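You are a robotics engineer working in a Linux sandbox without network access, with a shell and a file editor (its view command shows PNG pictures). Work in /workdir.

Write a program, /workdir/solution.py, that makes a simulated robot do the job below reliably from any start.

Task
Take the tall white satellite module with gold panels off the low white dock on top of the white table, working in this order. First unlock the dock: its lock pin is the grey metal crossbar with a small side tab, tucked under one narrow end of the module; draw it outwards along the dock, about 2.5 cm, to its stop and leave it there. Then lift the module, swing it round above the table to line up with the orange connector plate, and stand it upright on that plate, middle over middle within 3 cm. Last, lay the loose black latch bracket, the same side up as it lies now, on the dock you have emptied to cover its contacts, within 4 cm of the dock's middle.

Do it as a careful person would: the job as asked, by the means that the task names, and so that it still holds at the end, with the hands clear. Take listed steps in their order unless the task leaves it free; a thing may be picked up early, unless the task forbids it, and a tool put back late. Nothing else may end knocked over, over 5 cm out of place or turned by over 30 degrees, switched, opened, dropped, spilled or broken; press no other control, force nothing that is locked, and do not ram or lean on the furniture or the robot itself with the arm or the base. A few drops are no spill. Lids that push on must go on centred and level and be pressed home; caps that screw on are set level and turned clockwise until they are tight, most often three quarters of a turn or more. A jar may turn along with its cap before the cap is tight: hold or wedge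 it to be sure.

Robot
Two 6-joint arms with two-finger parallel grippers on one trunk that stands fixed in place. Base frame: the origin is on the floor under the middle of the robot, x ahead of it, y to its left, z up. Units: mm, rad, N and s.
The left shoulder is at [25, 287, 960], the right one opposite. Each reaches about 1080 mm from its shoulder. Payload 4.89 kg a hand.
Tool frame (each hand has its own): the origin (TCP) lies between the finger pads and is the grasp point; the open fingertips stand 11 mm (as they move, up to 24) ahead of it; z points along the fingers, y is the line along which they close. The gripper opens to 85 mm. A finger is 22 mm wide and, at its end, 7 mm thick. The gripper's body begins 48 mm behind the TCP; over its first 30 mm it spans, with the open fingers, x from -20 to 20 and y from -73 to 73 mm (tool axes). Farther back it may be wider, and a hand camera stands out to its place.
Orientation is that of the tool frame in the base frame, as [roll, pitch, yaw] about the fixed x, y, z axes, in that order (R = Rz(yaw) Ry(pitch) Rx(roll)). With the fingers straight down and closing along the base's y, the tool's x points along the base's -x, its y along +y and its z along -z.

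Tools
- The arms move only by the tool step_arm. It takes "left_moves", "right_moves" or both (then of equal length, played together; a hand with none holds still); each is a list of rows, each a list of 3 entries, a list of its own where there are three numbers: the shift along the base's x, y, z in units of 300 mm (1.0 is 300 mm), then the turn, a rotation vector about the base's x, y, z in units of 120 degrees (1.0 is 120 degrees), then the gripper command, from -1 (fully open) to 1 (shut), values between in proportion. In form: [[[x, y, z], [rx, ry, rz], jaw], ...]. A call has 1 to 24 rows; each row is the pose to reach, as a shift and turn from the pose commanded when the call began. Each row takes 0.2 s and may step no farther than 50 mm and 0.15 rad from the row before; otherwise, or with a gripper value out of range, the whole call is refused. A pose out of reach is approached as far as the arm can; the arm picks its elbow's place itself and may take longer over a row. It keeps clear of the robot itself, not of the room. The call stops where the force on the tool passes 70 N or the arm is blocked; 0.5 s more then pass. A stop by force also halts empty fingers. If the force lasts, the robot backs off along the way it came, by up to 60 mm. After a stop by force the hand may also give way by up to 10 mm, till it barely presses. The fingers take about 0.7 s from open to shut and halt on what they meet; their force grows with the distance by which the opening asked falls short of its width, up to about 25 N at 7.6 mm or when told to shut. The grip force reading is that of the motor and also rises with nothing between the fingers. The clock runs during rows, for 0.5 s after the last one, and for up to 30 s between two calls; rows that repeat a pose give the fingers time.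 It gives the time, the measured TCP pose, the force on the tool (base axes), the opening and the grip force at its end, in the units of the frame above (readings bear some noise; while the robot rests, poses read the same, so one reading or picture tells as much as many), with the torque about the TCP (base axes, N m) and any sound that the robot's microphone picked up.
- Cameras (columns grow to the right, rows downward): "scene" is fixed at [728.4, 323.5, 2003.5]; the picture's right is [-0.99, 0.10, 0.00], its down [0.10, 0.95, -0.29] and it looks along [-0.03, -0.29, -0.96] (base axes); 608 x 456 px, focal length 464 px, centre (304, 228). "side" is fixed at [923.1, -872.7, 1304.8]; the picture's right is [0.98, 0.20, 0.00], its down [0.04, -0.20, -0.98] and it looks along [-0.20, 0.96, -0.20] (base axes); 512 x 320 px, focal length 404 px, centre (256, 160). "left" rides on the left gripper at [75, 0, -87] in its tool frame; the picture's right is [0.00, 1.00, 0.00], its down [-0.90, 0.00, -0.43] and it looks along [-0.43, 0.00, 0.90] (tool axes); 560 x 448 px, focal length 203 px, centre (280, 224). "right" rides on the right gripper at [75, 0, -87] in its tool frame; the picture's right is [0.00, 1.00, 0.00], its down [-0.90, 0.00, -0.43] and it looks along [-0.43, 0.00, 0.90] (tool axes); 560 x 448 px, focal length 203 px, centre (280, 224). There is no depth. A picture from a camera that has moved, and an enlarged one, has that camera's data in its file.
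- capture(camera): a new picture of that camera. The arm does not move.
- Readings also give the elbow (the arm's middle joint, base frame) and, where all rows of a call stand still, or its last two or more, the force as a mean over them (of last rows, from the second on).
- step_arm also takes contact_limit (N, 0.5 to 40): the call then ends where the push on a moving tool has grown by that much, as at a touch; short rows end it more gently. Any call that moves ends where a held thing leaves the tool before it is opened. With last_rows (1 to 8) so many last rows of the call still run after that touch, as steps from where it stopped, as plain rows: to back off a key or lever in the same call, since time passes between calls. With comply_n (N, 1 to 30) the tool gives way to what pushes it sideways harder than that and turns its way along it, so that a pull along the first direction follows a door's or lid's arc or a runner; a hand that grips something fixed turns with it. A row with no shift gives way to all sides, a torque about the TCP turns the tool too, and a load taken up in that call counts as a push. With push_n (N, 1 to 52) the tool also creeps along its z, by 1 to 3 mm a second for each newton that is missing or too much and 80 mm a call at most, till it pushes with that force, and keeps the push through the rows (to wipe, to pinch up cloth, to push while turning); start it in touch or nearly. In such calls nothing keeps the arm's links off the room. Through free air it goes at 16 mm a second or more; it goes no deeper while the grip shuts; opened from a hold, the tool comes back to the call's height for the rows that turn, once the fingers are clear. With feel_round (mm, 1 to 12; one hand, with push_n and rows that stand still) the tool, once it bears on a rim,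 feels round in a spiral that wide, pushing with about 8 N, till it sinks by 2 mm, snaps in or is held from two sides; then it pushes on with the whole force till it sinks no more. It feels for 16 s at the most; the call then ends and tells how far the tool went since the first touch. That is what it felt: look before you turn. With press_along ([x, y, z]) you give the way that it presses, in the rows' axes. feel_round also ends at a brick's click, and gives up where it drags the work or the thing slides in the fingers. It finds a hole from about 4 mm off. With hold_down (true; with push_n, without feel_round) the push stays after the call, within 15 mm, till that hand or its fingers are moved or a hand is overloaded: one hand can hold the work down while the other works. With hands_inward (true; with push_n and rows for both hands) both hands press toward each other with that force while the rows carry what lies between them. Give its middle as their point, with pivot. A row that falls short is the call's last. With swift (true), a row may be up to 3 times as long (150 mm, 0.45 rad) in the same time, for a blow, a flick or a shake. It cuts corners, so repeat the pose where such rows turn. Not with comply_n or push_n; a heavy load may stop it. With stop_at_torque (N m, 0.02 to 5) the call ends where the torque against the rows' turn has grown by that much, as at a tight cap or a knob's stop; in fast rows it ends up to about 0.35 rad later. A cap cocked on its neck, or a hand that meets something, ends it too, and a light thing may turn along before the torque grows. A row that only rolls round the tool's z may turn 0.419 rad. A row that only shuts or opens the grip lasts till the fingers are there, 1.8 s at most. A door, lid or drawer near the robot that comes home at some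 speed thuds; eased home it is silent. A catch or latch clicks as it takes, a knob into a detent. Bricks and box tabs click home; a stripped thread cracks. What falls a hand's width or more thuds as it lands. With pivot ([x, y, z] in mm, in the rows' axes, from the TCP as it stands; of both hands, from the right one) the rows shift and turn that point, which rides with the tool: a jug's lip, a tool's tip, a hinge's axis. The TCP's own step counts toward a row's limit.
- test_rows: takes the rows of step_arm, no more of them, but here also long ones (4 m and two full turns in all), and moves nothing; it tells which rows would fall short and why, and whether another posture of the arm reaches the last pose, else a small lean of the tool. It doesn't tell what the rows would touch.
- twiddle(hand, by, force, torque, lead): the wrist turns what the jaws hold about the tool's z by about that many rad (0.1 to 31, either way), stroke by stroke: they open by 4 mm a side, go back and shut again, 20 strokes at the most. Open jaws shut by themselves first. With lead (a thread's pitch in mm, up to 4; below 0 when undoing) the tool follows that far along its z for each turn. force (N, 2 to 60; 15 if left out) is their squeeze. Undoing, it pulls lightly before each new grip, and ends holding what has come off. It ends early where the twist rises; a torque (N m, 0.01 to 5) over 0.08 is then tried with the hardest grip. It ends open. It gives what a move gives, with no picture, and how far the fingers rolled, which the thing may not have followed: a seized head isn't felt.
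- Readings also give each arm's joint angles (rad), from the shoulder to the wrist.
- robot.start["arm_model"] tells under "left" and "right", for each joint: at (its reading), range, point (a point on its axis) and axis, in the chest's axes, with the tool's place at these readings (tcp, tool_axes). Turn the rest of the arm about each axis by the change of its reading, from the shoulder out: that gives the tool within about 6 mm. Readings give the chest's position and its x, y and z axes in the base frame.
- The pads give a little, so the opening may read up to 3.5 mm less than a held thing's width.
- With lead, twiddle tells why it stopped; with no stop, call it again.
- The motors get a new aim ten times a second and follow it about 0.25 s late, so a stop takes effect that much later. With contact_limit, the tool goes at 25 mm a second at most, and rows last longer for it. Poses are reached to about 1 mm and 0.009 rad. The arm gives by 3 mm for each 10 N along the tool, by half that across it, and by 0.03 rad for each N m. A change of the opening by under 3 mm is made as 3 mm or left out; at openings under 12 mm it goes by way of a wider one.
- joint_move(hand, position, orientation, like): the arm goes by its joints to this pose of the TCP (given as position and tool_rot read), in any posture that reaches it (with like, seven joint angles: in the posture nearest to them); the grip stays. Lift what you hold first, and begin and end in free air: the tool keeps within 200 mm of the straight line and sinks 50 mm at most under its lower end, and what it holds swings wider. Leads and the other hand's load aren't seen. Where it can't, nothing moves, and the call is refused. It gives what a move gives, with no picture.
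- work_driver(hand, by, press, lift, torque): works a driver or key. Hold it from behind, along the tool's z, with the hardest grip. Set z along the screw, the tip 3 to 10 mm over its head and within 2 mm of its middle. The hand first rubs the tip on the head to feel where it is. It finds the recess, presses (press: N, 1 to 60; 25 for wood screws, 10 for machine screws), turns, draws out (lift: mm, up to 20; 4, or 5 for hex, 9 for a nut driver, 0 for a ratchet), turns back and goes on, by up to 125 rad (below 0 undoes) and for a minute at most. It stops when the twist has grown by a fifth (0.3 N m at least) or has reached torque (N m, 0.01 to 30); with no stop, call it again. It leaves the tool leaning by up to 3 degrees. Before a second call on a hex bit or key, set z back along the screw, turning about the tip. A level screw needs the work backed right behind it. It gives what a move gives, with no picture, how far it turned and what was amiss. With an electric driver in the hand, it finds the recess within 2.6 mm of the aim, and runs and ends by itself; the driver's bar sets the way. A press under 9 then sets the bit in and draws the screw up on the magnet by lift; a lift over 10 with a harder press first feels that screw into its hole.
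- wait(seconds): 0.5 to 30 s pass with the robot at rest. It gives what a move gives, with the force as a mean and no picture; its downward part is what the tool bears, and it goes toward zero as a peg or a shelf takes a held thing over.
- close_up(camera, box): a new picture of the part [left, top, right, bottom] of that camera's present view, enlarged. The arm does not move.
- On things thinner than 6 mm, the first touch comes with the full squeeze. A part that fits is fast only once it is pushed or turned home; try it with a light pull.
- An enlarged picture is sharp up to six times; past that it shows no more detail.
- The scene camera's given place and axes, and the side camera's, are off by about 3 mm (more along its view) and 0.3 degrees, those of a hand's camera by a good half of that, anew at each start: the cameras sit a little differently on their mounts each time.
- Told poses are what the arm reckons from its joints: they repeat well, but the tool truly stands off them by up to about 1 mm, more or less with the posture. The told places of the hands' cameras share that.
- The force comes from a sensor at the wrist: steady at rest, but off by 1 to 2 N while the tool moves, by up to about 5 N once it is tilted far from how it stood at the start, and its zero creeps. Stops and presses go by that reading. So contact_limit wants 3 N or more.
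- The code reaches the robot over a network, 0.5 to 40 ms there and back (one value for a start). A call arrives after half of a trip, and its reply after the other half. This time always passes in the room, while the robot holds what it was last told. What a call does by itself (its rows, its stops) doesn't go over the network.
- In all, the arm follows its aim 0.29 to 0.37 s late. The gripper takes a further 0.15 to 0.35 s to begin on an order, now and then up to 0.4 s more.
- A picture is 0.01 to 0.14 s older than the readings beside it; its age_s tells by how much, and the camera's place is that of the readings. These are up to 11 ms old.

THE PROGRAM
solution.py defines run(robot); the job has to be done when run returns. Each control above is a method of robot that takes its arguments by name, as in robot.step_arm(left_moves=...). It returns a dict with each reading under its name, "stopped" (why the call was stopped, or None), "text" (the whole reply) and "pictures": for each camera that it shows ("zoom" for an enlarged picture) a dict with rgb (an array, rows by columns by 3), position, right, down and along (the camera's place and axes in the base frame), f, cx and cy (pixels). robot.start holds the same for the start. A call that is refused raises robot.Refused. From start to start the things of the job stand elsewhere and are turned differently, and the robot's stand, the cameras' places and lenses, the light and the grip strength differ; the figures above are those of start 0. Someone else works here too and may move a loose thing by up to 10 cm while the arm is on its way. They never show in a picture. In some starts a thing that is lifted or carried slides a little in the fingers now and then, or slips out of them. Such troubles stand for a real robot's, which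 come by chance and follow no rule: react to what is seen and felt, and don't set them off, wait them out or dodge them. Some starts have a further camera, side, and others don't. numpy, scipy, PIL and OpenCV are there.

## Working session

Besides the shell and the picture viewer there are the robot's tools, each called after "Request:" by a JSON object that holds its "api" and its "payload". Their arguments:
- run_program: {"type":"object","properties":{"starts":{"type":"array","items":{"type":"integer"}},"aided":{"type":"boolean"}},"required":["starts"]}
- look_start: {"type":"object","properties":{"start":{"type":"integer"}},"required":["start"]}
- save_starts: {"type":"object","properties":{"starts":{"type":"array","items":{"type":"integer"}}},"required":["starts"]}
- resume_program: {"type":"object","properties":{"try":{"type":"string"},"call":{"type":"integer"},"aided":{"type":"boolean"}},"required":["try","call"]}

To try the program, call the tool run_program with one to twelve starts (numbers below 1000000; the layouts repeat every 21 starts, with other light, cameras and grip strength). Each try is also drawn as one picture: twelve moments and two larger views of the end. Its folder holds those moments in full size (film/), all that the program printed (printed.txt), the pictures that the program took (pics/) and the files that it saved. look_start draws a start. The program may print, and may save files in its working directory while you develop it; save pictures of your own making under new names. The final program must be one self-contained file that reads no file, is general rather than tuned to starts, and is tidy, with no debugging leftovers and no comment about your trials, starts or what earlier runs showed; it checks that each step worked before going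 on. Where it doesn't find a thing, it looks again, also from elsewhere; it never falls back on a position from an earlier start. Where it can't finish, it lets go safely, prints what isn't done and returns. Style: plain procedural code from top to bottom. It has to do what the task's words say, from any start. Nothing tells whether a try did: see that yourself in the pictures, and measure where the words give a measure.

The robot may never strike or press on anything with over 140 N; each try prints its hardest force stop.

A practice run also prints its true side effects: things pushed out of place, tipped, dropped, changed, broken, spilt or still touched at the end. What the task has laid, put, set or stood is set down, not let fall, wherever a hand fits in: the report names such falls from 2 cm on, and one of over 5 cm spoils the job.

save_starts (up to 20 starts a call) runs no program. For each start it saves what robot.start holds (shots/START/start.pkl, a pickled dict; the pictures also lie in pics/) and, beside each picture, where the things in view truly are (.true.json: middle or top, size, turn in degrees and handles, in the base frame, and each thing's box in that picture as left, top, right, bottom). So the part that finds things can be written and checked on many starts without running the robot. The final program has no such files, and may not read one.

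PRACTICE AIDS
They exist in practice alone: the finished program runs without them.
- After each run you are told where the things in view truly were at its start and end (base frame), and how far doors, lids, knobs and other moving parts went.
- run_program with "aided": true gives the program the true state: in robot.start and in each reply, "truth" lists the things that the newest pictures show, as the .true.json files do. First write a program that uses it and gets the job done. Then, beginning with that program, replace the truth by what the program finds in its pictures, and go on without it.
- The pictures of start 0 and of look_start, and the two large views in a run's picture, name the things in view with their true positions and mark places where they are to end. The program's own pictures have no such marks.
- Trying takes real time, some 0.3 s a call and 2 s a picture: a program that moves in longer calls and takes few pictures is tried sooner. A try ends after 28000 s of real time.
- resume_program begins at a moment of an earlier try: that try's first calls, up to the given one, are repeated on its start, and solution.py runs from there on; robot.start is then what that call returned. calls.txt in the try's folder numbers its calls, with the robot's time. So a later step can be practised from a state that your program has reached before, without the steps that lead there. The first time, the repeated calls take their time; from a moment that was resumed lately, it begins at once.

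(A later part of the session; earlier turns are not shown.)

```bash
cd /workdir; ls; ls src; cat mk.sh; wc -l src/*.py; cat src/a_motion.py
```

```text
__pycache__
ba.py
ba2.py
lib.py
mk.sh
mm.py
o1.py
old
pics
runs
shots
solution.py
src
start0
summ.py
sv.py
t1.py
t2.py
t3.py
t4.py
t5.py
util.py
v
vz.py
a_motion.py
b_vision.py
c_find.py
d_plan.py
e_task.py
x_grip.py
x_r.py
x_views.py
z_log.py
cat src/a_motion.py src/b_vision.py src/c_find.py src/d_plan.py src/e_task.py src/z_log.py $@ > solution.py; python3 -c "import ast;ast.parse(open('solution.py').read())"
  345 src/a_motion.py
  190 src/b_vision.py
   58 src/c_find.py
  173 src/d_plan.py
  182 src/e_task.py
   39 src/x_grip.py
    8 src/x_r.py
   24 src/x_views.py
   24 src/z_log.py
 1043 total
"""Unlock the dock, stand the module on the orange plate, lay the bracket on the dock.

Units are mm, degrees and N. A pose is a 4 x 4 matrix in the base frame. A thing's own frame has
its origin in the middle of its underside, x along its length and z up. The module's x points to
the lock pin's end, and the long hinge bar by which it is carried is on its -y side.
"""
from itertools import product
from types import SimpleNamespace

import cv2
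import numpy as np
from scipy import ndimage
from scipy.spatial.transform import Rotation

X, Y, Z = np.eye(3)
HANDS = ('left', 'right')
OTHER = {'left': 'right', 'right': 'left'}


class Trouble(Exception):
    """A step did not work."""


# ---------------------------------------------------------------- poses

def shift(x=0.0, y=0.0, z=0.0):
    pose = np.eye(4)
    pose[:3, 3] = x, y, z
    return pose


def turn(axis, degrees):
    pose = np.eye(4)
    pose[:3, :3] = Rotation.from_rotvec(axis * np.radians(degrees)).as_matrix()
    return pose


def level(x, y, z, yaw):
    return shift(x, y, z) @ turn(Z, yaw)


def pointing(place, z, x):
    """The pose at this place whose z axis is z and whose x axis is nearest to x."""
    z = unit(z)
    x = unit(x - z * (z @ x))
    pose = shift(*place)
    pose[:3, :3] = np.column_stack([x, np.cross(z, x), z])
    return pose


def unit(v):
    return v / np.linalg.norm(v, axis=-1, keepdims=True)


def dot(a, b):
    return np.sum(a * b, axis=-1)


def inverse(pose):
    return np.linalg.inv(pose)


def apply(pose, points):
    return np.asarray(points, float) @ np.swapaxes(pose[..., :3, :3], -1, -2) + pose[..., None, :3, 3]


def spot(pose, x=0.0, y=0.0, z=0.0):
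    return pose[..., :3, :] @ np.array([x, y, z, 1.0])


def yaw_of(pose):
    return np.degrees(np.arctan2(pose[1, 0], pose[0, 0]))


def tilt_of(pose):
    return np.degrees(np.arccos(np.clip(pose[2, 2], -1, 1)))


def wrap(degrees):
    return (degrees + 180) % 360 - 180


def gap(a, b):
    """Shift and rotation vector (rad) that lead from pose a to pose b."""
    return b[:3, 3] - a[:3, 3], Rotation.from_matrix(b[:3, :3] @ a[:3, :3].T).as_rotvec()


def blend(a, b, part):
    move, spin = gap(a, b)
    pose = shift(*(a[:3, 3] + part * move))
    pose[:3, :3] = Rotation.from_rotvec(part * spin).as_matrix() @ a[:3, :3]
    return pose


# ---------------------------------------------------------------- the arms

ARM_BASE = np.array([60.0, -420.0, 960.0])      # the right arm's; the left arm is its mirror image
MIRROR = {'left': np.array([1, -1, 1]), 'right': np.array([1, 1, 1])}
UPPER_ARM, FOREARM, SIDE_STEP, WRIST, HAND = 425.0, 392.0, 134.0, 100.0, 242.0
JOINT_RANGE = np.array([[-2.8, 2.8], [-1.5, 1.85], [0.22, 2.7], [-1.05, 4.6], [0.3, 2.84], [-2.98, 2.98]])

# Balls that wrap an arm: upper arm, forearm, wrist, then the hand (place in the tool frame, radius).
HAND_BALLS = np.array([[0, 0, -170, 46], [0, 0, -115, 44], [75, 0, -87, 30], [-55, 0, -100, 24],
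                       [0, 38, -62, 34], [0, -38, -62, 34], [0, 50, -25, 22], [0, -50, -25, 22],
                       [0, 44, 5, 15], [0, -44, 5, 15], [0, 0, 10, 16]], float)
RADII = np.concatenate([[60] * 5, [62, 50, 46, 46, 46, 50], [52, 52], HAND_BALLS[:, 3]])
LINKS, FINGERS = 13, 7                          # how many balls wrap the links and the fingers


def joints(hand, poses):
    """Joint angles (rad) for tool poses, elbow up; nan where the arm cannot take the pose."""
    place, x, z = (poses[..., :3, k] * MIRROR[hand] for k in (3, 0, 2))
    wrist = place - HAND * z - ARM_BASE
    with np.errstate(invalid='ignore', divide='ignore'):
        q1 = np.arctan2(wrist[..., 1], wrist[..., 0]) - np.arcsin(SIDE_STEP / np.hypot(wrist[..., 0], wrist[..., 1]))
        out = np.stack([np.cos(q1), np.sin(q1), 0 * q1], -1)
        side = np.cross(Z, out)
        link = unit(np.cross(z, side))
        far, high = dot(wrist - WRIST * link, out), (wrist - WRIST * link)[..., 2]
        q3 = np.arccos((far ** 2 + high ** 2 - UPPER_ARM ** 2 - FOREARM ** 2) / (2 * UPPER_ARM * FOREARM))
        q2 = np.arctan2(far, high) - np.arctan2(FOREARM * np.sin(q3), UPPER_ARM + FOREARM * np.cos(q3))
        q4 = (q2 + q3 - np.arctan2(-link[..., 2], dot(link, out)) + 1.3) % (2 * np.pi) - 1.3
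        q = np.stack([q1, q2, q3, q4, np.arccos(dot(z, side)), np.arctan2(dot(np.cross(x, link), z), -dot(link, x))], -1)
        fine = np.all((q > JOINT_RANGE[:, 0]) & (q < JOINT_RANGE[:, 1]), -1)
    return np.where(fine[..., None], q, np.nan)


def reaches(hand, poses):
    return np.isfinite(joints(hand, poses)[..., 0])


def posture(hand, q):
    """Tool poses, and the middles of the balls that wrap the arm, for joint angles."""
    q1, q2, q3, q4, q5, q6 = np.moveaxis(np.asarray(q)[..., None], -2, 0)
    out = np.cos(q1) * X + np.sin(q1) * Y
    side = np.cross(Z, out)
    elbow = ARM_BASE + UPPER_ARM * (np.sin(q2) * out + np.cos(q2) * Z)
    end = elbow + FOREARM * (np.sin(q2 + q3) * out + np.cos(q2 + q3) * Z)
    link = np.cos(q2 + q3 - q4) * out - np.sin(q2 + q3 - q4) * Z
    wrist = end + SIDE_STEP * side + WRIST * link
    z = np.cos(q5) * side + np.sin(q5) * np.cross(side, link)
    x = np.cross(link, z) * np.sin(q6) - link * np.cos(q6)
    balls = [ARM_BASE + (elbow - ARM_BASE) * k + 138 * side for k in np.linspace(0.2, 1, 5)]
    balls += [elbow + (end - elbow) * k + 7 * side for k in np.linspace(0, 1, 6)]
    balls += [end + SIDE_STEP * side, wrist]
    place, x, z = (wrist + HAND * z) * MIRROR[hand], x * MIRROR[hand], z * MIRROR[hand]
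    poses = np.zeros(place.shape[:-1] + (4, 4))
    poses[..., :3, :] = np.stack([x, np.cross(z, x), z, place], -1)
    poses[..., 3, 3] = 1
    return poses, np.concatenate([np.stack(balls, -2) * MIRROR[hand], apply(poses, HAND_BALLS[:, :3])], -2)


def tool(job, hand):
    pose = shift(*job.reading[hand + '_position'])
    pose[:3, :3] = Rotation.from_euler('xyz', job.reading[hand + '_tool_rot']).as_matrix()
    return pose


def angles(job, hand):
    return np.delete(job.reading[hand + '_joint angles'], 2)


def opening(job, hand):
    return job.reading[hand + '_opening']


def force(job, hand):
    return np.array(job.reading[hand + '_contact_force'])


# ---------------------------------------------------------------- keeping clear

TABLE = 920.0
SIZE = {'module': (252, 112, 250), 'dock': (228, 128, 74), 'plate': (208, 133, 45), 'bracket': (148, 111, 21)}
CHEST = (shift(20, 0, 0), (300, 1100, 900))


def box_distance(points, pose, size):
    beyond = np.abs(apply(inverse(pose), points) - [0, 0, size[2] / 2]) - np.array(size) / 2
    return np.linalg.norm(np.maximum(beyond, 0), axis=-1) + np.minimum(beyond.max(-1), 0)


def room(job, hand, q, working=False, skip=(), other=None):
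    """Clearance of the arm at joint angles q. At work, the fingers may touch and the hand may go low."""
    balls = posture(hand, q)[1]
    other = posture(OTHER[hand], angles(job, OTHER[hand]) if other is None else other)[1]
    clear = np.linalg.norm(balls[..., None, :] - other, axis=-1) - RADII - 15
    clear = np.minimum(clear.min(-1), box_distance(balls, *CHEST))
    own = np.linalg.norm(balls[..., LINKS + 1:, None, :] - balls[..., None, :11, :], axis=-1) - RADII[:11]
    clear[..., LINKS + 1:] = np.minimum(clear[..., LINKS + 1:], own.min(-1))
    clear[..., 2:] = np.minimum(clear[..., 2:], balls[..., 2:, 2] - TABLE - (0 if working else 45))
    for name, pose in job.things.items():
        if name not in skip:
            clear = np.minimum(clear, box_distance(balls, pose, SIZE[name]))
    clear = (clear - RADII)[..., :-FINGERS if working else None]
    return np.nan_to_num(clear.min(-1), nan=-1e3)


def joint_line(a, b):
    count = 2 + int(np.abs(b - a) @ [30, 28, 20, 12, 9, 7] * 0.6)
    return np.linspace(a, b, count)


def route(job, hand, goal):
    """Joint angles along a free way to the goal's joint angles, by a point in between if need be."""
    start = angles(job, hand)
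    need = min(25, *(room(job, hand, np.array([start, goal])) - 3))
    spread = np.random.default_rng(0).normal(size=(600, 6)) * [0.45, 0.4, 0.4, 0.5, 0.4, 0.4]
    share = np.linspace(0, 1, 5)[np.arange(600) % 5, None]
    vias = np.clip(start + share * (goal - start) + spread * np.linspace(0, 1.5, 600)[:, None], *JOINT_RANGE.T)
    vias = vias[room(job, hand, vias) > need]
    length = np.linalg.norm(vias - start, axis=1) + np.linalg.norm(vias - goal, axis=1)
    for via in [start, *vias[np.argsort(length)]]:
        way = np.vstack([joint_line(start, via), joint_line(via, goal)])
        if room(job, hand, way).min() > need:
            return way
    return None


# ---------------------------------------------------------------- moving

def send(job, hand, poses, **options):
    """One step_arm call through these tool poses. False if it was stopped."""
    here = tool(job, hand)
    steps = [gap(here, pose) for pose in poses]
    jaw = float(np.clip(1 - job.jaw[hand] / 42.5, -1, 1))
    rows = [[(move / 300).tolist(), (spin / np.radians(120)).tolist(), jaw] for move, spin in steps]
    job.reading = job.robot.step_arm(**{hand + '_moves': rows}, **options)
    return not job.reading['stopped']


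def follow(job, hand, way, pace=42.0, **options):
    """Moves the tool along a list of poses by at most pace mm a row. False if it was stopped."""
    way = [tool(job, hand), *way]
    spans = [max(np.linalg.norm(move), 320 * np.linalg.norm(spin), 1e-6) for move, spin in map(gap, way, way[1:])]
    marks = np.concatenate([[0], np.cumsum(spans)])
    calls = int(marks[-1] // (20 * pace)) + 1
    for begin in np.arange(calls) * marks[-1] / calls:
        count = int(marks[-1] / calls // pace) + 1
        strides = np.ones(1) if count == 1 else np.concatenate([[0.5], np.ones(count - 1), [0.5]])
        stops = np.interp(begin + np.cumsum(strides) / strides.sum() * marks[-1] / calls, marks, np.arange(len(way)))
        index = np.minimum(stops.astype(int), len(way) - 2)
        poses = [blend(way[k], way[k + 1], stop - k) for k, stop in zip(index, stops)]
        if not send(job, hand, poses, **options) or np.linalg.norm(gap(tool(job, hand), poses[-1])[0]) > 15:
            return False
    return True


def set_jaw(job, hand, width):
    job.jaw[hand] = width
    send(job, hand, [tool(job, hand)])


def parked(hand):
    return pointing(np.array([290.0, -500, 1270]) * MIRROR[hand], -Z, -X)


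def travel(job, hand, goal):
    """Takes the empty hand to a tool pose by a free way."""
    q = joints(hand, goal)
    if np.abs(q - angles(job, hand)).max() < 0.005:
        return
    way = route(job, hand, q)
    if way is None and not np.allclose(goal, parked(hand)):
        park(job, OTHER[hand])
        park(job, hand)
        way = route(job, hand, q)
    if way is None or not follow(job, hand, posture(hand, way)[0]):
        raise Trouble(f'the {hand} arm found no free way')


def park(job, hand):
    travel(job, hand, parked(hand))


# ---------------------------------------------------------------- pictures

def camera_pose(picture):
    return pointing(picture['position'], np.array(picture['along'], float), np.array(picture['right'], float))


def project(picture, points):
    seen = apply(inverse(picture['pose']), points)
    return picture['f'] * seen[..., :2] / np.maximum(seen[..., 2:], 1) + [picture['cx'] - 0.5, picture['cy'] - 0.5]


def lens(job, camera):
    """The camera's data as it stands now."""
    first = job.lenses[camera]
    return dict(first, pose=tool(job, camera) @ first['pose']) if camera in HANDS else first


def snap(job, camera, points=None):
    """A new picture, enlarged on these points if they are given."""
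    view = lens(job, camera)
    full = np.array([view['cx'], view['cy']]) * 2
    if points is None:
        picture = job.robot.capture(camera=camera)['pictures'][camera]
    else:
        pixels = project(view, points)
        size = full * np.clip(np.max(np.ptp(pixels, axis=0) / full), 1 / 6, 1)
        corner = np.clip((pixels.min(0) + pixels.max(0) - size) / 2, 0, full - size)
        box = [int(side) for side in (*corner, *(corner + size))]
        picture = job.robot.close_up(camera=camera, box=box)['pictures']['zoom']
    return dict(picture, pose=camera_pose(picture), camera=camera)


def corners(pose, size, margin=0.0):
    signs = np.array(list(product((-1, 1), repeat=3)))
    return apply(pose, signs * (np.array(size) / 2 + margin) + [0, 0, size[2] / 2])


def viewpoint(job, hand, target, towards, distance, leeway=50, hidden_by=('module',)):
    """Takes the hand's camera to where it sees the target from about this direction and distance."""
    mount = job.lenses[hand]['pose'][:3, 3]
    bearing, rise = np.degrees(np.arctan2(towards[1], towards[0])), np.degrees(np.arcsin(unit(towards)[2]))
    poses, costs = [], []
    for swing, lift, far, roll in product(range(-leeway, leeway + 1, 10), (-20, -10, 0, 10, 20), (1, 1.25, 1.6), (0, 90, 180, 270)):
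        frame = shift(*target) @ turn(Z, bearing + swing) @ turn(Y, -90 - np.clip(rise + lift, 5, 88))
        poses.append(frame @ shift(0, 0, -far * distance) @ turn(Z, roll) @ shift(*-mount))
        costs.append(abs(swing) + 1.5 * abs(lift) + 60 * (far - 1))
    poses = np.array(poses)
    q = joints(hand, poses)
    sight = np.linspace(spot(poses, *mount), target, 14, axis=1)[:, :-2]
    other = posture(OTHER[hand], angles(job, OTHER[hand]))[1]
    free = (np.linalg.norm(sight[:, :, None] - other, axis=-1) - RADII).min((1, 2)) > 40
    for name in hidden_by:
        if name in job.things:
            free &= box_distance(sight, job.things[name], SIZE[name]).min(1) > 40
    costs = costs + 4 * np.abs(q - angles(job, hand)).sum(1)
    usable = np.flatnonzero(free & (room(job, hand, q) > 35))
    for k in usable[np.argsort(costs[usable])][:8]:
        if route(job, hand, q[k]) is not None:
            travel(job, hand, poses[k])
            return True
    return False


def begin(robot):
    job = SimpleNamespace(robot=robot, reading=robot.start, things={}, lenses={}, jaw={hand: 85.0 for hand in HANDS})
    for camera in ('scene', *HANDS):
        picture = robot.start['pictures'][camera]
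        carrier = tool(job, camera) if camera in HANDS else np.eye(4)
        job.lenses[camera] = dict(picture, pose=inverse(carrier) @ camera_pose(picture))
    return job
```

```bash
cd /workdir; cat src/b_vision.py src/c_find.py
```

```text
# ---------------------------------------------------------------- what the things look like

GOLD, ORANGE, DARK, PALE = range(4)


def colour_maps(picture):
    """How gold, orange, dark and pale (not gold) each pixel is; edges are steps of 0.1 to 0.4."""
    if 'maps' not in picture:
        red, green, blue = np.moveaxis(cv2.GaussianBlur(picture['rgb'].astype(np.float32), (0, 0), 0.8), -1, 0)
        orange = (red - green) / (red + green + 20)
        gold = (green - blue) / (green + blue + 20) - 1.5 * np.maximum(orange - 0.1, 0)
        picture['maps'] = np.array([gold, orange, -0.25 * np.log(np.maximum(red, np.maximum(green, blue)) + 10), -gold])
    return picture['maps']


def mirrored(points):
    return [(side * x, y) for x, y in points for side in (1, -1)]


def slab(points, *heights):
    return np.array([(x, y, z) for x, y in points for z in heights], float)


def barrel(begin, end, y, z, radius):
    around = np.linspace(0, 2 * np.pi, 20, endpoint=False)
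    return np.array([(x, y + radius * np.cos(a), z + radius * np.sin(a)) for x in (begin, end) for a in around])


def module_shape():
    """Convex parts as (colour, corners, the way it faces). Parts of no colour only hide others."""
    middle = shift(0, 0, 125.2)
    panel = slab(mirrored([(83.7, 35.4), (83.7, -35.4), (60.2, -45.3), (65.4, 45.1)]), 105.7)
    hinges = [barrel(-54, 54, -45.5, 115, 10), barrel(54, 78, 45.5, 115, 10), barrel(-78, -54, 45.5, 115, 10)]
    parts = [(PALE, np.array([(0, -11, 231), (-9.5, -36, 231), (9.5, -36, 231), (0, -36, 246)]), Z)]
    for face in (np.eye(4), turn(Y, -90), turn(Z, 180) @ turn(Y, -90)):
        parts += [(GOLD, apply(middle @ face, panel), face[:3, 2])]
        parts += [(None, apply(middle @ face, hinge), face[:3, 2]) for hinge in hinges]
    for (x, z), side in product([(80, 88), (86, -79.7), (-80, -87.3), (-86, 80.2)], (1, -1)):
        square = [(x + a, 50.2 * side, z + b) for a, b in product((-5.8, 5.8), repeat=2)]
        parts += [(DARK, apply(middle, square), side * Y)]
    return parts


def plate_shape():
    bend = [(96.3 + 7 * np.cos(a), side * (46.6 + 7 * np.sin(a))) for a in np.radians([0, 30, 60, 90]) for side in (1, -1)]
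    hinges = [barrel(*row, 34.5, 10.1) for row in [(-51.7, 51.7, 56), (52, 101.4, -56), (-101.4, -52, -56)]]
    return [(ORANGE, part, None) for part in [slab(mirrored(bend), 2.1, 25.9), *hinges]]


def bracket_shape():
    half = slab([(0, 32.9), (65.7, 37.1), (73.6, 15), (73.6, -15), (65.7, -35.8), (0, -33.6)], 0.5, 7.4)
    hinges = [barrel(44.3, 65.7, 46, 10.9, 8.9), barrel(25.4, 46.6, -46, 10.9, 8.9)]
    return [(DARK, part * [side, 1, 1], None) for part in [half, *hinges] for side in (1, -1)]


SHAPES = {'module': module_shape(), 'plate': plate_shape(), 'bracket': bracket_shape()}


# ---------------------------------------------------------------- finding things

def outline(picture, name, pose):
    """Points on the thing's visible edges (own frame), their outward normals in the picture, their colours."""
    height, width = picture['rgb'].shape[:2]
    eye = spot(inverse(pose) @ picture['pose'])
    covered = np.zeros((height, width), np.uint8)
    rows = []
    for colour, points, facing in SHAPES[name]:
        if facing is not None and unit(eye - points.mean(0)) @ facing < 0.2:
            continue
        pixels = project(picture, apply(pose, points))
        ring = cv2.convexHull(pixels.astype(np.float32), returnPoints=False)[:, 0]
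        if facing is None or colour is None:
            cv2.fillConvexPoly(covered, np.round(np.clip(pixels[ring], -1e4, 1e4) * 8).astype(np.int32), 1, shift=3)
        for a, b in zip(ring, np.roll(ring, -1)):
            along = pixels[b] - pixels[a]
            count = int(np.linalg.norm(points[b] - points[a]) / 4 + 0.3)
            if colour is not None and count and np.linalg.norm(along) > 4:
                normal = unit(np.array([along[1], -along[0]]))
                rows += [(*(points[a] + k * (points[b] - points[a])), *normal, colour) for k in (np.arange(count) + 0.5) / count]
    rows = np.array(rows).reshape(-1, 6)
    outside = np.round(project(picture, apply(pose, rows[:, :3])) + 3 * rows[:, 3:5]).astype(int)
    shown = np.all((outside > 3) & (outside < [width - 4, height - 4]), 1)
    shown[shown] = covered[outside[shown, 1], outside[shown, 0]] == 0
    return rows[shown, :3], rows[shown, 3:5], rows[shown, 5]


def contrast(picture, pixels, normals, colours, reach):
    """By how much each edge's colour is stronger just inside than just outside."""
    def sample(at):
        where = [np.broadcast_to(colours, at.shape[:-1]), at[..., 1], at[..., 0]]
        return ndimage.map_coordinates(colour_maps(picture), where, order=1, mode='nearest')
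    return sample(pixels - reach * normals) - sample(pixels + reach * normals)


def scale(picture, pose):
    """Pixels to the millimetre at this place."""
    return picture['f'] / max(spot(inverse(picture['pose']) @ pose)[2], 50)


def best_of(picture, name, poses, span):
    """Of these poses, each moved across the view by up to span, the one whose edges fit best."""
    steps = np.array(list(product(np.arange(-span, span + 1, 3.0), repeat=2)))
    best = (-np.inf, poses[0])
    for pose in poses:
        points, normals, colours = outline(picture, name, pose)
        if len(points) > 10:
            moves = steps @ picture['pose'][:3, :2].T
            pixels = project(picture, apply(pose, points) + moves[:, None])
            scores = np.minimum(contrast(picture, pixels, normals, colours, max(2.5 * scale(picture, pose), 1.5)), 0.15).mean(1)
            best = max(best, (scores.max(), shift(*moves[scores.argmax()]) @ pose), key=lambda entry: entry[0])
    return best[1]


def edges(picture, name, pose, span):
    """The outline's points, normals, the pixels where an edge lies within span (mm), and whether it does."""
    points, normals, colours = outline(picture, name, pose)
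    pixels = project(picture, apply(pose, points))
    offsets = np.linspace(-1, 1, 41) * max(span * scale(picture, pose), 2.5)
    steps = contrast(picture, pixels + offsets[:, None, None] * normals, normals, colours, 1.5)
    peak = steps.argmax(0)
    found = (steps.max(0) > 0.035) & (peak > 0) & (peak < 40)
    return points, normals, pixels + offsets[peak, None] * normals, found


def fit(picture, name, pose, upright=True):
    """Refines a pose on the picture's edges. Gives it with the share of the outline that was found there."""
    slack = np.array([50, 50, 3, 0.005, 0.005, 0.3] if upright else [50, 50, 50, 0.3, 0.3, 0.3])
    centre = spot(pose, 0, 0, SIZE[name][2] / 2)
    change = np.zeros(6)

    def moved(by):
        spun = np.eye(4)
        spun[:3, :3] = Rotation.from_rotvec(by[3:]).as_matrix()
        return shift(*(centre + by[:3])) @ spun @ shift(*-centre) @ pose

    for span in (8, 5, 4, 3, 2, 2):
        points, normals, seen, found = edges(picture, name, moved(change), span)
        if found.sum() < 12:
            return pose, 0.0

        def misses(by):
            return dot(project(picture, apply(moved(by), points)) - seen, normals)

        for _ in range(3):
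            miss = misses(change)
            slope = np.array([misses(change + 1e-3 * step) - miss for step in np.eye(6)]).T / 1e-3
            weight = found / (1 + (miss / max(0.25 * span * scale(picture, pose), 0.7)) ** 2) ** 2
            change -= np.linalg.solve(slope.T * weight @ slope + np.diag(slack ** -2), slope.T * weight @ miss + change / slack ** 2)
    return moved(change), float(np.mean(found & (np.abs(misses(change)) < max(0.8 * scale(picture, pose), 1.0))))


GRID = 4.0
GRID_POINTS = np.stack(np.meshgrid(np.arange(250, 1350, GRID), np.arange(-950, 1000, GRID)), -1)


def from_above(picture, image, height):
    """The image laid out on the level plane at this height."""
    pixels = project(picture, np.dstack([GRID_POINTS, np.full(GRID_POINTS.shape[:2], height)])).astype(np.float32)
    return cv2.remap(image, pixels[..., 0], pixels[..., 1], cv2.INTER_LINEAR)


def table_colour(picture):
    pixels = picture['rgb'].reshape(-1, 3)[::7].astype(np.float32)
    light = pixels.min(1)
    return np.median(pixels[light >= np.percentile(light, 60)], axis=0)


def candidates(picture, name, foot):
    """The likeliest places of the thing, standing at this height, in a whole picture."""
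    seen = SHAPES[name][1:2] if name == 'module' else SHAPES[name]
    colour, parts = seen[0][0], [points for _, points, _ in seen]
    white = colour_maps({'rgb': np.tile(table_colour(picture), (3, 3, 1))})[colour, 1, 1]
    low, high = {GOLD: (0.07, 0.16), ORANGE: (0.10, 0.20), DARK: (0.22, 0.34)}[colour]
    strength = np.clip((colour_maps(picture)[colour] - white - low) / (high - low), 0, 1)
    strength = from_above(picture, strength, foot + parts[0][:, 2].max())
    yaws = np.arange(0, 360, 7.5)
    scores = []
    for yaw in yaws:
        inside = np.zeros((75, 75), np.uint8)
        for points in parts:
            ring = cv2.convexHull(np.round((apply(turn(Z, yaw), points)[:, :2] / GRID + 37) * 8).astype(np.int32))
            cv2.fillConvexPoly(inside, ring, 1, shift=3)
        around = cv2.dilate(inside, np.ones((9, 9), np.uint8)) - inside
        scores.append(cv2.filter2D(strength, -1, inside / inside.sum() - around / around.sum(), borderType=cv2.BORDER_CONSTANT))
    top, yaw = np.max(scores, 0), yaws[np.argmax(scores, 0)]
    peaks = np.argwhere((top == ndimage.maximum_filter(top, 25)) & (top > 0.3))
    peaks = sorted(map(tuple, peaks), key=lambda peak: -top[peak])[:3]
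    return [level(*GRID_POINTS[peak], foot, yaw[peak]) for peak in peaks]


def standing(pose, heights):
    """The pose made exactly level at one of the heights, if it is nearly so."""
    height = min(heights, key=lambda z: abs(z - pose[2, 3]))
    if tilt_of(pose) > 1.5 or abs(height - pose[2, 3]) > 8:
        return pose
    return level(*spot(pose, 0, 0, 15)[:2], height, yaw_of(pose))


def identify(job, camera, name, guess):
    """Enlarges the place of a guess and fits the thing there, either way round. None if it isn't there."""
    picture = snap(job, camera, corners(guess, SIZE[name], 25))
    fits = []
    for half_turn in (0, 180):
        poses = [guess @ turn(Z, half_turn + twist) for twist in (-4, 0, 4)]
        fits.append(fit(picture, name, best_of(picture, name, poses, 15)))
    pose, share = max(fits, key=lambda entry: entry[1])
    return level(*pose[:2, 3], guess[2, 3], yaw_of(pose)) if share > 0.55 else None


def whole_views(job):
    """Whole pictures of the table: the scene camera's, then the hands' from several places."""
    yield snap(job, 'scene')
    for hand in HANDS:
        park(job, hand)
    yield snap(job, 'scene')
    for y in (-200, 200, -550, 550):
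        hand = 'left' if y > 0 else 'right'
        if viewpoint(job, hand, np.array([780.0, y, TABLE]), np.array([-0.5, 0, 1]), 620, hidden_by=()):
            yield snap(job, hand)
            park(job, hand)


def locate(job, name, feet=(TABLE,), views=None):
    """Searches the table for the thing, standing at one of these heights."""
    for picture in views or whole_views(job):
        for foot in feet:
            for guess in candidates(picture, name, foot):
                pose = identify(job, picture['camera'], name, guess)
                if pose is not None:
                    job.things[name] = pose
                    return pose
    raise Trouble(f'the {name} was not found')


def clutter(job):
    """Where the scene camera sees something other than bare table, on the grid."""
    picture = snap(job, 'scene')
    colours = (cv2.GaussianBlur(picture['rgb'].astype(np.float32), (0, 0), 1) + 5) / (table_colour(picture) + 5)
    bare = (colours.max(-1) > 0.5) & (colours.max(-1) < 1.35 * colours.min(-1))
    job.clutter = ndimage.binary_opening(from_above(picture, bare.astype(np.float32), TABLE + 15) < 0.5, iterations=2)


def cluttered(job, points):
    cells = np.round((points[..., :2] - GRID_POINTS[0, 0]) / GRID).astype(int)
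    rows, columns = job.clutter.shape
    return job.clutter[np.clip(cells[..., 1], 0, rows - 1), np.clip(cells[..., 0], 0, columns - 1)]
```

```bash
cd /workdir; cat src/d_plan.py src/e_task.py src/z_log.py
```

```text
# ---------------------------------------------------------------- planning a transfer

BAR = np.array([0, -45.5, 240.0])       # the middle of the module's top hinge bar
BAR_WIDTH, BRACKET_WIDTH = 19.0, 68.5
SWING = 16.0                            # held by its bar, the module may swing this far, foot towards its -y
STAND_OFF = 65.0
FOOTPRINT = {'module': (-150, 150, -150, 80), 'bracket': (-95, 95, -75, 75)}    # as carried, with a margin
FOOT = {'module': (206, 112), 'bracket': (148, 111)}
TABLE_TOP = np.array([[-650, 300], [-320, 100]])    # the part near the robot, in the frame of the dock fixed on it
SAG = {'module': 22.0, 'bracket': 0.0}


def about(point, axis, degrees):
    return shift(*point) @ turn(axis, degrees) @ shift(*-np.array(point, float))


def camera_sides(lean):
    """A leaning hand must have its camera on top."""
    return (1, -1) if abs(lean) <= 20 else (np.sign(lean),)


def module_grips():
    """Ways to take the bar: slanted away from the module's top, and leaning along the bar."""
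    grips = []
    for slant, lean in product(range(0, 46, 5), range(-50, 51, 10)):
        a, b = np.radians([slant, lean])
        inward = Y * np.sin(a) - Z * np.cos(a)
        z = inward * np.cos(b) + X * np.sin(b)
        tip = BAR + inward * (8 + 0.13 * min(slant, 35) - 11 * abs(np.sin(b))) + X * 11 * np.sin(2 * b)
        for side in camera_sides(lean):
            pose = pointing(tip - 24 * z, z, side * X)
            back = pose @ shift(0, 0, -STAND_OFF)
            grips.append(SimpleNamespace(
                pose=pose, cost=slant + slant ** 2 / 40 + lean ** 2 / 120, label=(slant, lean),
                take=[back, pose, shift(0, 0, 30) @ pose, shift(0, -20, 52) @ pose],
                put=[back, pose, shift(0, 66, 46) @ pose, shift(0, 0, 52) @ pose]))
    return grips


def bracket_grips():
    """Ways to take the bracket across its waist, leaning along its length."""
    grips = []
    for lean in range(-55, 56, 5):
        b = np.radians(lean)
        z = X * np.sin(b) - Z * np.cos(b)
        tip = np.array([0.22 * lean, 0, 2 + 11 * abs(np.sin(b))])
        for side in camera_sides(lean):
            pose = pointing(tip - 17 * z, z, side * X)
            grips.append(SimpleNamespace(
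                pose=pose, cost=lean ** 2 / 80, label=lean,
                take=[shift(0, 0, 85) @ pose, pose], put=[shift(0, 0, 45) @ pose, pose]))
    return grips


GRIPS = {'module': module_grips(), 'bracket': bracket_grips()}


def grip_costs(name, hand, stands, stage):
    """For each stand and grip, the grip's cost for taking or putting there; inf where it is out of reach."""
    stations = np.array([getattr(grip, stage) for grip in GRIPS[name]])
    fine = np.array([reaches(hand, stand @ stations[:, 1]) for stand in stands])
    for some, stand in zip(fine, stands):
        some[some] = reaches(hand, stand @ stations[some]).all(-1)
    return np.where(fine, [grip.cost for grip in GRIPS[name]], np.inf)


def footprint(name):
    x0, x1, y0, y1 = FOOTPRINT[name]
    return slab(product(np.linspace(x0, x1, 13), np.linspace(y0, y1, 11)), 0)


def carry_way(job, name, hand, hold, start, end):
    """Tool poses that take the level thing from start to end, low but over all that is in the way."""
    spin = wrap(yaw_of(end) - yaw_of(start))
    part = np.linspace(0, 1, 41)
    line = np.linspace(start[:3, 3], end[:3, 3], len(part))
    homeward = unit((ARM_BASE * MIRROR[hand] - line[20]) * [1, 1, 0])
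    for swing, bend, haste in product((spin, spin - 360 * np.sign(spin)), (0, 40, 80, 140, -80, 200), (1, 0.6, 1.7)):
        places = line + bend * np.sin(np.pi * part)[:, None] * homeward
        poses = np.array([level(*place[:2], 0, yaw_of(start) + swing * k ** haste) for place, k in zip(places, part)])
        under = apply(poses, footprint(name))
        tops = TABLE + 45.0 * cluttered(job, under).any(1)
        for other, pose in job.things.items():
            if other != name:
                over = (box_distance(under + pose[2, 3] * Z, pose, SIZE[other]) < 1).any(1)
                tops = np.maximum(tops, over * (pose[2, 3] + SIZE[other][2]))
        travelled = np.linalg.norm(end[:3, 3] - start[:3, 3]) + 2 * abs(swing) + bend
        needs = np.concatenate([[start[2, 3]], tops[1:-1] + SAG[name] + 9, [end[2, 3]]])
        poses[:, 2, 3] = (needs - 0.5 * travelled * np.abs(part - part[:, None])).max(1)
        poses[[0, -1]] = start, end
        q = joints(hand, poses @ hold)
        if tops.max() < TABLE + 100 and np.abs(np.diff(q, axis=0)).max() < 0.5 and arm_is_clear(job, hand, q, name):
            return poses @ hold
    return None


def arm_is_clear(job, hand, q, name):
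    return room(job, hand, q, working=True, skip=(name,), other=joints(OTHER[hand], parked(OTHER[hand]))).min() > 4


def lifted(name, stand):
    upright = level(*stand[:3, 3], yaw_of(stand))
    return upright @ (shift(0, -20, 52) if name == 'module' else shift(0, 0, 30))


def hovering(name, stand):
    return stand @ shift(0, 0, 52 if name == 'module' else 14)


def workable(job, name, hand, grip, start, end):
    """Whether the arm keeps clear of everything while it takes the thing from start to end."""
    for stand, stations in ((start, grip.take), (end, grip.put)):
        scene = SimpleNamespace(reading=job.reading, things=dict(job.things, **{name: stand}))
        if not arm_is_clear(scene, hand, joints(hand, stand @ np.array(stations)), 'bracket'):
            return False
    return carry_way(job, name, hand, grip.pose, lifted(name, start), hovering(name, end)) is not None


def resting_places(job, name):
    """Bare spots on the table top at which the thing could be set down."""
    places = product(np.arange(*TABLE_TOP[0], 20), np.arange(*TABLE_TOP[1], 20), range(0, 360, 15))
    stands = np.array([level(x, y, 0, yaw) for x, y, yaw in places])
    length, width = np.array(FOOT[name]) / 2 + 14
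    under = apply(stands, slab(product(np.linspace(-length, length, 11), np.linspace(-width, width, 7)), 0))
    free = np.all((under[..., :2] > TABLE_TOP[:, 0]) & (under[..., :2] < TABLE_TOP[:, 1]), (1, 2))
    stands, under = job.things['dock'] @ stands[free], apply(job.things['dock'], under[free])
    free = ~cluttered(job, under).any(1)
    for other, pose in job.things.items():
        if other != name:
            free &= box_distance(under, pose, SIZE[other]).min(1) > 5
    return stands[free]


def plan(job, name, goals):
    """The hand, the grip and the stand for the next carry: to one of the goals (pose, cost) or to a stop
    on the table, from which another grip reaches one. The last value is the goal's number, or None."""
    start = job.things[name]
    ends = [pose for pose, _ in goals]
    takes = {hand: grip_costs(name, hand, [start], 'take')[0] for hand in HANDS}
    puts = {hand: grip_costs(name, hand, ends, 'put') + np.array([cost for _, cost in goals])[:, None] for hand in HANDS}
    options = []
    for hand in HANDS:
        costs = np.where(np.isfinite(takes[hand]), puts[hand], np.inf)
        options += [(costs[goal, grip], hand, grip, ends[goal], goal, None) for goal, grip in np.argwhere(np.isfinite(costs))]
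    stops = resting_places(job, name) if min([option[0] for option in options] + [np.inf]) > 30 else []
    if len(stops):
        first = {hand: np.maximum(takes[hand], grip_costs(name, hand, stops, 'put')) for hand in HANDS}
        onward = {hand: np.maximum(grip_costs(name, hand, stops, 'take'), puts[hand].min(0)) for hand in HANDS}
    for hand, second in product(HANDS, HANDS) if len(stops) else ():
        for stop, there, on in zip(stops, first[hand], onward[second]):
            later = on.argmin()
            goal = ends[puts[second][:, later].argmin()]
            detour = np.linalg.norm(stop[:3, 3] - start[:3, 3]) + np.linalg.norm(stop[:3, 3] - goal[:3, 3])
            cost = 30 + max(there.min(), on.min()) + 0.3 * min(there.min(), on.min()) + detour / 100
            if np.isfinite(cost):
                options.append((cost, hand, there.argmin(), stop, None, (second, GRIPS[name][later], stop, goal)))
    for cost, hand, grip, end, goal, onward in sorted(options, key=lambda option: option[0])[:150]:
        if workable(job, name, hand, GRIPS[name][grip], start, end) and (onward is None or workable(job, name, *onward)):
            job.note = (cost, onward and (onward[0], onward[1].label, yaw_of(inverse(job.things['plate']) @ onward[3]).round()))
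            return hand, GRIPS[name][grip], end, goal
    raise Trouble(f'no arm can move the {name} where it has to go')


# The module's seats on the plate. In the first, the hinge barrels of the two mesh; in the second,
# half a turn round, the module stands on the plate's barrels.
SEATS = [(shift(1.0, 11.5, 27), 0), (level(0, -1, 44, 180), 45)]

# The bracket's places on the dock. Lying along the dock it covers the contacts, and is borne on both
# sides by the dock's barrels; one way round that needs a small shift.
BEDS = [(level(0, side, 73, half_turn + twist), cost + abs(twist))
        for side, half_turn, cost in ((0, 180, 0), (8, 0, 8)) for twist in range(-30, 31, 5)]


# ---------------------------------------------------------------- close looks

def inspect(job, name, hands, towards, distance):
    """Measures a thing at rest with a hand's camera. False if it is not where it was thought to be."""
    pose = job.things[name]
    for hand in hands:
        if viewpoint(job, hand, spot(pose, 0, 0, SIZE[name][2] / 2), towards, distance, hidden_by={'module'} - {name}):
            picture = snap(job, hand, corners(pose, SIZE[name], 25))
            pose = best_of(picture, name, [pose @ turn(Z, twist) for twist in (-3, 0, 3)], 18)
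            pose, share = fit(picture, name, pose, upright=name != 'module')
            log(job, 'inspect', name, hand, pose, share)
            if share > 0.5:
                job.things[name] = standing(pose, job.heights[name])
            return share > 0.5
    raise Trouble(f'no camera could be brought to the {name}')


def module_view(job, hand):
    """The direction from which a hand best sees the markers in one of the module's walls."""
    pose = job.things['module']
    across = pose[:3, 1] * np.sign(pose[:3, 1] @ (ARM_BASE * MIRROR[hand] - pose[:3, 3]))
    return across + 0.4 * Z


def measure(job, name, hands):
    """Brings the pose of the module or the bracket up to date, searching for it if it has moved."""
    for _ in range(3):
        towards = module_view(job, hands[0]) if name == 'module' else np.array([-0.3, 0, 1])
        if inspect(job, name, hands, towards, 400 if name == 'module' else 280):
            return job.things[name]
        locate(job, name, job.heights[name])
    raise Trouble(f'the {name} could not be measured')


def nearest_hands(pose):
    return HANDS if pose[1, 3] > 0 else HANDS[::-1]


# ---------------------------------------------------------------- step 1: the lock pin

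TAB = np.array([84.0, -69.5, 73.0])     # the lock pin's tab in the dock's frame, while locked
PIN_TRAVEL = 26.0


def pin_grip(job):
    """A hand, and its pose for pinching the tab from the side, camera underneath."""
    dock = job.things['dock']
    for slope, hand in product((45, 40, 50, 35, 55), nearest_hands(dock)):
        z = Y * np.sin(np.radians(slope)) - Z * np.cos(np.radians(slope))
        pose = pointing(TAB - 17 * z, z, -Y)
        stations = dock @ np.array([pose @ shift(0, 0, -STAND_OFF), pose, shift(PIN_TRAVEL + 6) @ pose])
        if arm_is_clear(job, hand, joints(hand, stations), None):
            return hand, pose
    raise Trouble('no arm reaches the lock pin')


def unlock(job):
    hand, pose = pin_grip(job)
    dock = job.things['dock']
    park(job, OTHER[hand])
    drawn = 0.0
    for short in (0, 3, -2, 5):
        grip = dock @ shift(drawn) @ pose @ shift(0, 0, -short)
        job.jaw[hand] = 40
        travel(job, hand, grip @ shift(0, 0, -STAND_OFF))
        follow(job, hand, [grip @ shift(0, 0, -20)], 20)
        follow(job, hand, [grip], 4, contact_limit=6)
        set_jaw(job, hand, 0)
        log(job, 'tab', hand)
        at_stop = False
        if 4.5 < opening(job, hand) < 12:
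            follow(job, hand, [dock @ shift(PIN_TRAVEL - 6) @ inverse(dock) @ dock @ shift(-drawn) @ inverse(dock) @ tool(job, hand)], 4, contact_limit=20)
            log(job, 'pull1', hand)
            at_stop = not follow(job, hand, [shift(*14 * dock[:3, 0]) @ tool(job, hand)], 1, contact_limit=5)
            drawn = spot(inverse(dock) @ tool(job, hand))[0] - TAB[0]
            at_stop = at_stop and drawn > PIN_TRAVEL - 5 and 4.5 < opening(job, hand) < 12
            log(job, 'pull2', hand, drawn)
        set_jaw(job, hand, 36)
        follow(job, hand, [tool(job, hand) @ shift(0, 0, -STAND_OFF)], 20)
        if at_stop:
            return
    raise Trouble('the lock pin is not drawn to its stop')


# ---------------------------------------------------------------- step 2: the module

def holds(job, hand, name):
    return 12 < opening(job, hand) < 36 if name == 'module' else abs(opening(job, hand) - BRACKET_WIDTH) < 8


def carry(job, hand, name, way, pace):
    """Moves the held thing. False if it has left the fingers."""
    arrived = follow(job, hand, way, pace)
    if not arrived and holds(job, hand, name):
        arrived = follow(job, hand, way[-1:], pace / 2) if len(way) < 4 else False
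        if not arrived and holds(job, hand, name):
            raise Trouble(f'the arm was stopped while carrying the {name}')
    return holds(job, hand, name)


def take_module(job, hand, grip):
    """Takes the module by its bar and lifts it. False if it is not in the fingers."""
    stand = job.things['module']
    back, pose, *rise = stand @ np.array(grip.take)
    job.jaw[hand] = 48
    travel(job, hand, back)
    follow(job, hand, [pose @ shift(0, 0, -15)], 20)
    follow(job, hand, [pose], 4, contact_limit=5)
    log(job, 'at bar', hand, np.round(gap(tool(job, hand), pose)[0], 1))
    set_jaw(job, hand, 0)
    log(job, 'bar shut', hand)
    return holds(job, hand, 'module') and carry(job, hand, 'module', [rise[0], lifted('module', stand) @ grip.pose], 6)


def swing_of(pose):
    """By how much the module's top leans towards its +y."""
    return np.degrees(np.arctan2(-pose[2, 1], pose[2, 2]))


def watch(job, hand, hold, with_plate):
    """The other hand's look at the held module, and at the plate under it: their poses as that camera
    sees them (None for a thing that is not there)."""
    level_guess, plate = tool(job, hand) @ inverse(hold), job.things['plate']
    guesses = [level_guess @ about(BAR, X, -swing) @ about(BAR, Y, nod) for swing in range(-2, 26, 2) for nod in (-2, 0, 2)]
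    wanted = [corners(guesses[k], SIZE['module'], 5) for k in (0, -1)] + [corners(plate, SIZE['plate'], 15)] * with_plate
    picture = snap(job, OTHER[hand], np.vstack(wanted))
    module, share = fit(picture, 'module', best_of(picture, 'module', guesses, 9), upright=False)
    log(job, 'watch', 'module', hand, module, share)
    if share < 0.5 or not with_plate:
        return module if share >= 0.5 else None, None
    plate, share = fit(picture, 'plate', best_of(picture, 'plate', [plate @ turn(Z, twist) for twist in (-3, 0, 3)], 15))
    log(job, 'watch', 'plate', hand, plate, share)
    return module, plate if share > 0.4 else None


def stand_module(job, hand, grip, end, goal):
    """Stands the hovering module at its end pose, on a seat of the plate or on the table. The module may
    hang aslant, so it is landed on the edge that hangs lowest and then rolled upright about that edge."""
    on_plate = goal is not None
    edge, clearance = ((0, 42, 0), 27) if goal == 0 else ((0, 54, 0), 12)
    job.things['module'] = hovering('module', end) @ about(BAR, X, -SWING / 2)
    if not viewpoint(job, OTHER[hand], spot(end, 0, 0, 120), module_view(job, OTHER[hand]), 430, hidden_by=()):
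        raise Trouble('the other hand cannot watch the module')
    for offset in (0, 2.5, -2.5, 5, -5):
        for _ in range(4):
            module, plate = watch(job, hand, grip.pose, on_plate)
            if module is None or on_plate and plate is None:
                return False
            seat = level(*plate[:3, 3], yaw_of(plate)) @ SEATS[goal][0] @ shift(offset) if on_plate else end
            aim = shift(0, 0, clearance) @ seat @ about(edge, X, -swing_of(module))
            miss = spot(aim, *edge) - spot(module, *edge)
            log(job, 'miss', hand, np.round(seat[:3, :3].T @ miss, 1), round(swing_of(module), 1))
            if np.linalg.norm(miss[:2]) < 1 and np.linalg.norm(gap(module, aim)[1]) < 0.015:
                break
            if not carry(job, hand, 'module', [aim @ inverse(module) @ tool(job, hand)], 10):
                return False
        above = tool(job, hand)
        follow(job, hand, [shift(0, 0, miss[2] - clearance - 8) @ above], 2, contact_limit=4)
        log(job, 'touch', hand, round(tool(job, hand)[2, 3] - above[2, 3], 1))
        if not holds(job, hand, 'module'):
            return False
        module, _ = watch(job, hand, grip.pose, False)
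        if module is not None and spot(module, *edge)[2] - seat[2, 3] < 7:
            break
        carry(job, hand, 'module', [above], 6)
    else:
        raise Trouble('the module does not seat')
    bars = [spot(seat @ about(edge, X, -swing), *BAR) for swing in np.linspace(swing_of(module), 0, 9)]
    here = tool(job, hand)
    follow(job, hand, [shift(*(bar - bars[0])) @ here for bar in bars[1:]], 5)
    log(job, 'rolled', hand)
    job.things['module'] = end
    return True


def withdraw(job, hand, name):
    """Lets go and backs away."""
    set_jaw(job, hand, 48 if name == 'module' else 85)
    here = tool(job, hand)
    follow(job, hand, [here @ shift(0, 0, -STAND_OFF) if name == 'module' else shift(0, 0, 45) @ here], 15)


NAMES={'module':'satellite module','dock':'corner dock','plate':'spare connector plate','bracket':'small latch bracket'}
def truths(o):
    T={t['name']:t for t in o.get('truth',[])}
    return {k:(T[n]['centre'],T[n]['yaw'],T[n]['tilt'],T[n]['foot_top_z'][0]) for k,n in NAMES.items() if n in T}
LOG=open('log.txt','w')
def fmt(a):
    if isinstance(a,np.ndarray) and a.shape==(4,4):
        return f"[{a[0,3]:.1f} {a[1,3]:.1f} {a[2,3]:.1f} yaw {yaw_of(a):.1f} sw {swing_of(a):.1f} nod {np.degrees(np.arcsin(a[2,0])):.1f}]"
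    if isinstance(a,float): return f'{a:.2f}'
    return str(a)
def log(job,*a):
    o=job.reading; s=f"{o['clock']:.0f}s "+' '.join(map(fmt,a))
    if len(a)>1 and isinstance(a[1],str) and a[1] in HANDS:
        h=a[1]; s+=f" | F{np.round(force(job,h)).astype(int).tolist()} op {opening(job,h)} N {o[h+'_finger_force']} {str(o.get('stopped') or '')[:40]}"
    LOG.write(s+'\n'); LOG.flush()
_send=send
def send(job,hand,poses,**o):
    ok=_send(job,hand,poses,**o)
    odd=[l for l in job.reading['text'].split('\n') if not l.startswith(('clock','left','right','chest'))]
    e=np.linalg.norm(gap(tool(job,hand),poses[-1])[0])
    if (odd and not o.get('contact_limit')) or (ok and e>6): log(job,'   !!',hand,round(e,1),' '.join(odd)[:200],angles(job,hand).round(2))
    return ok
```

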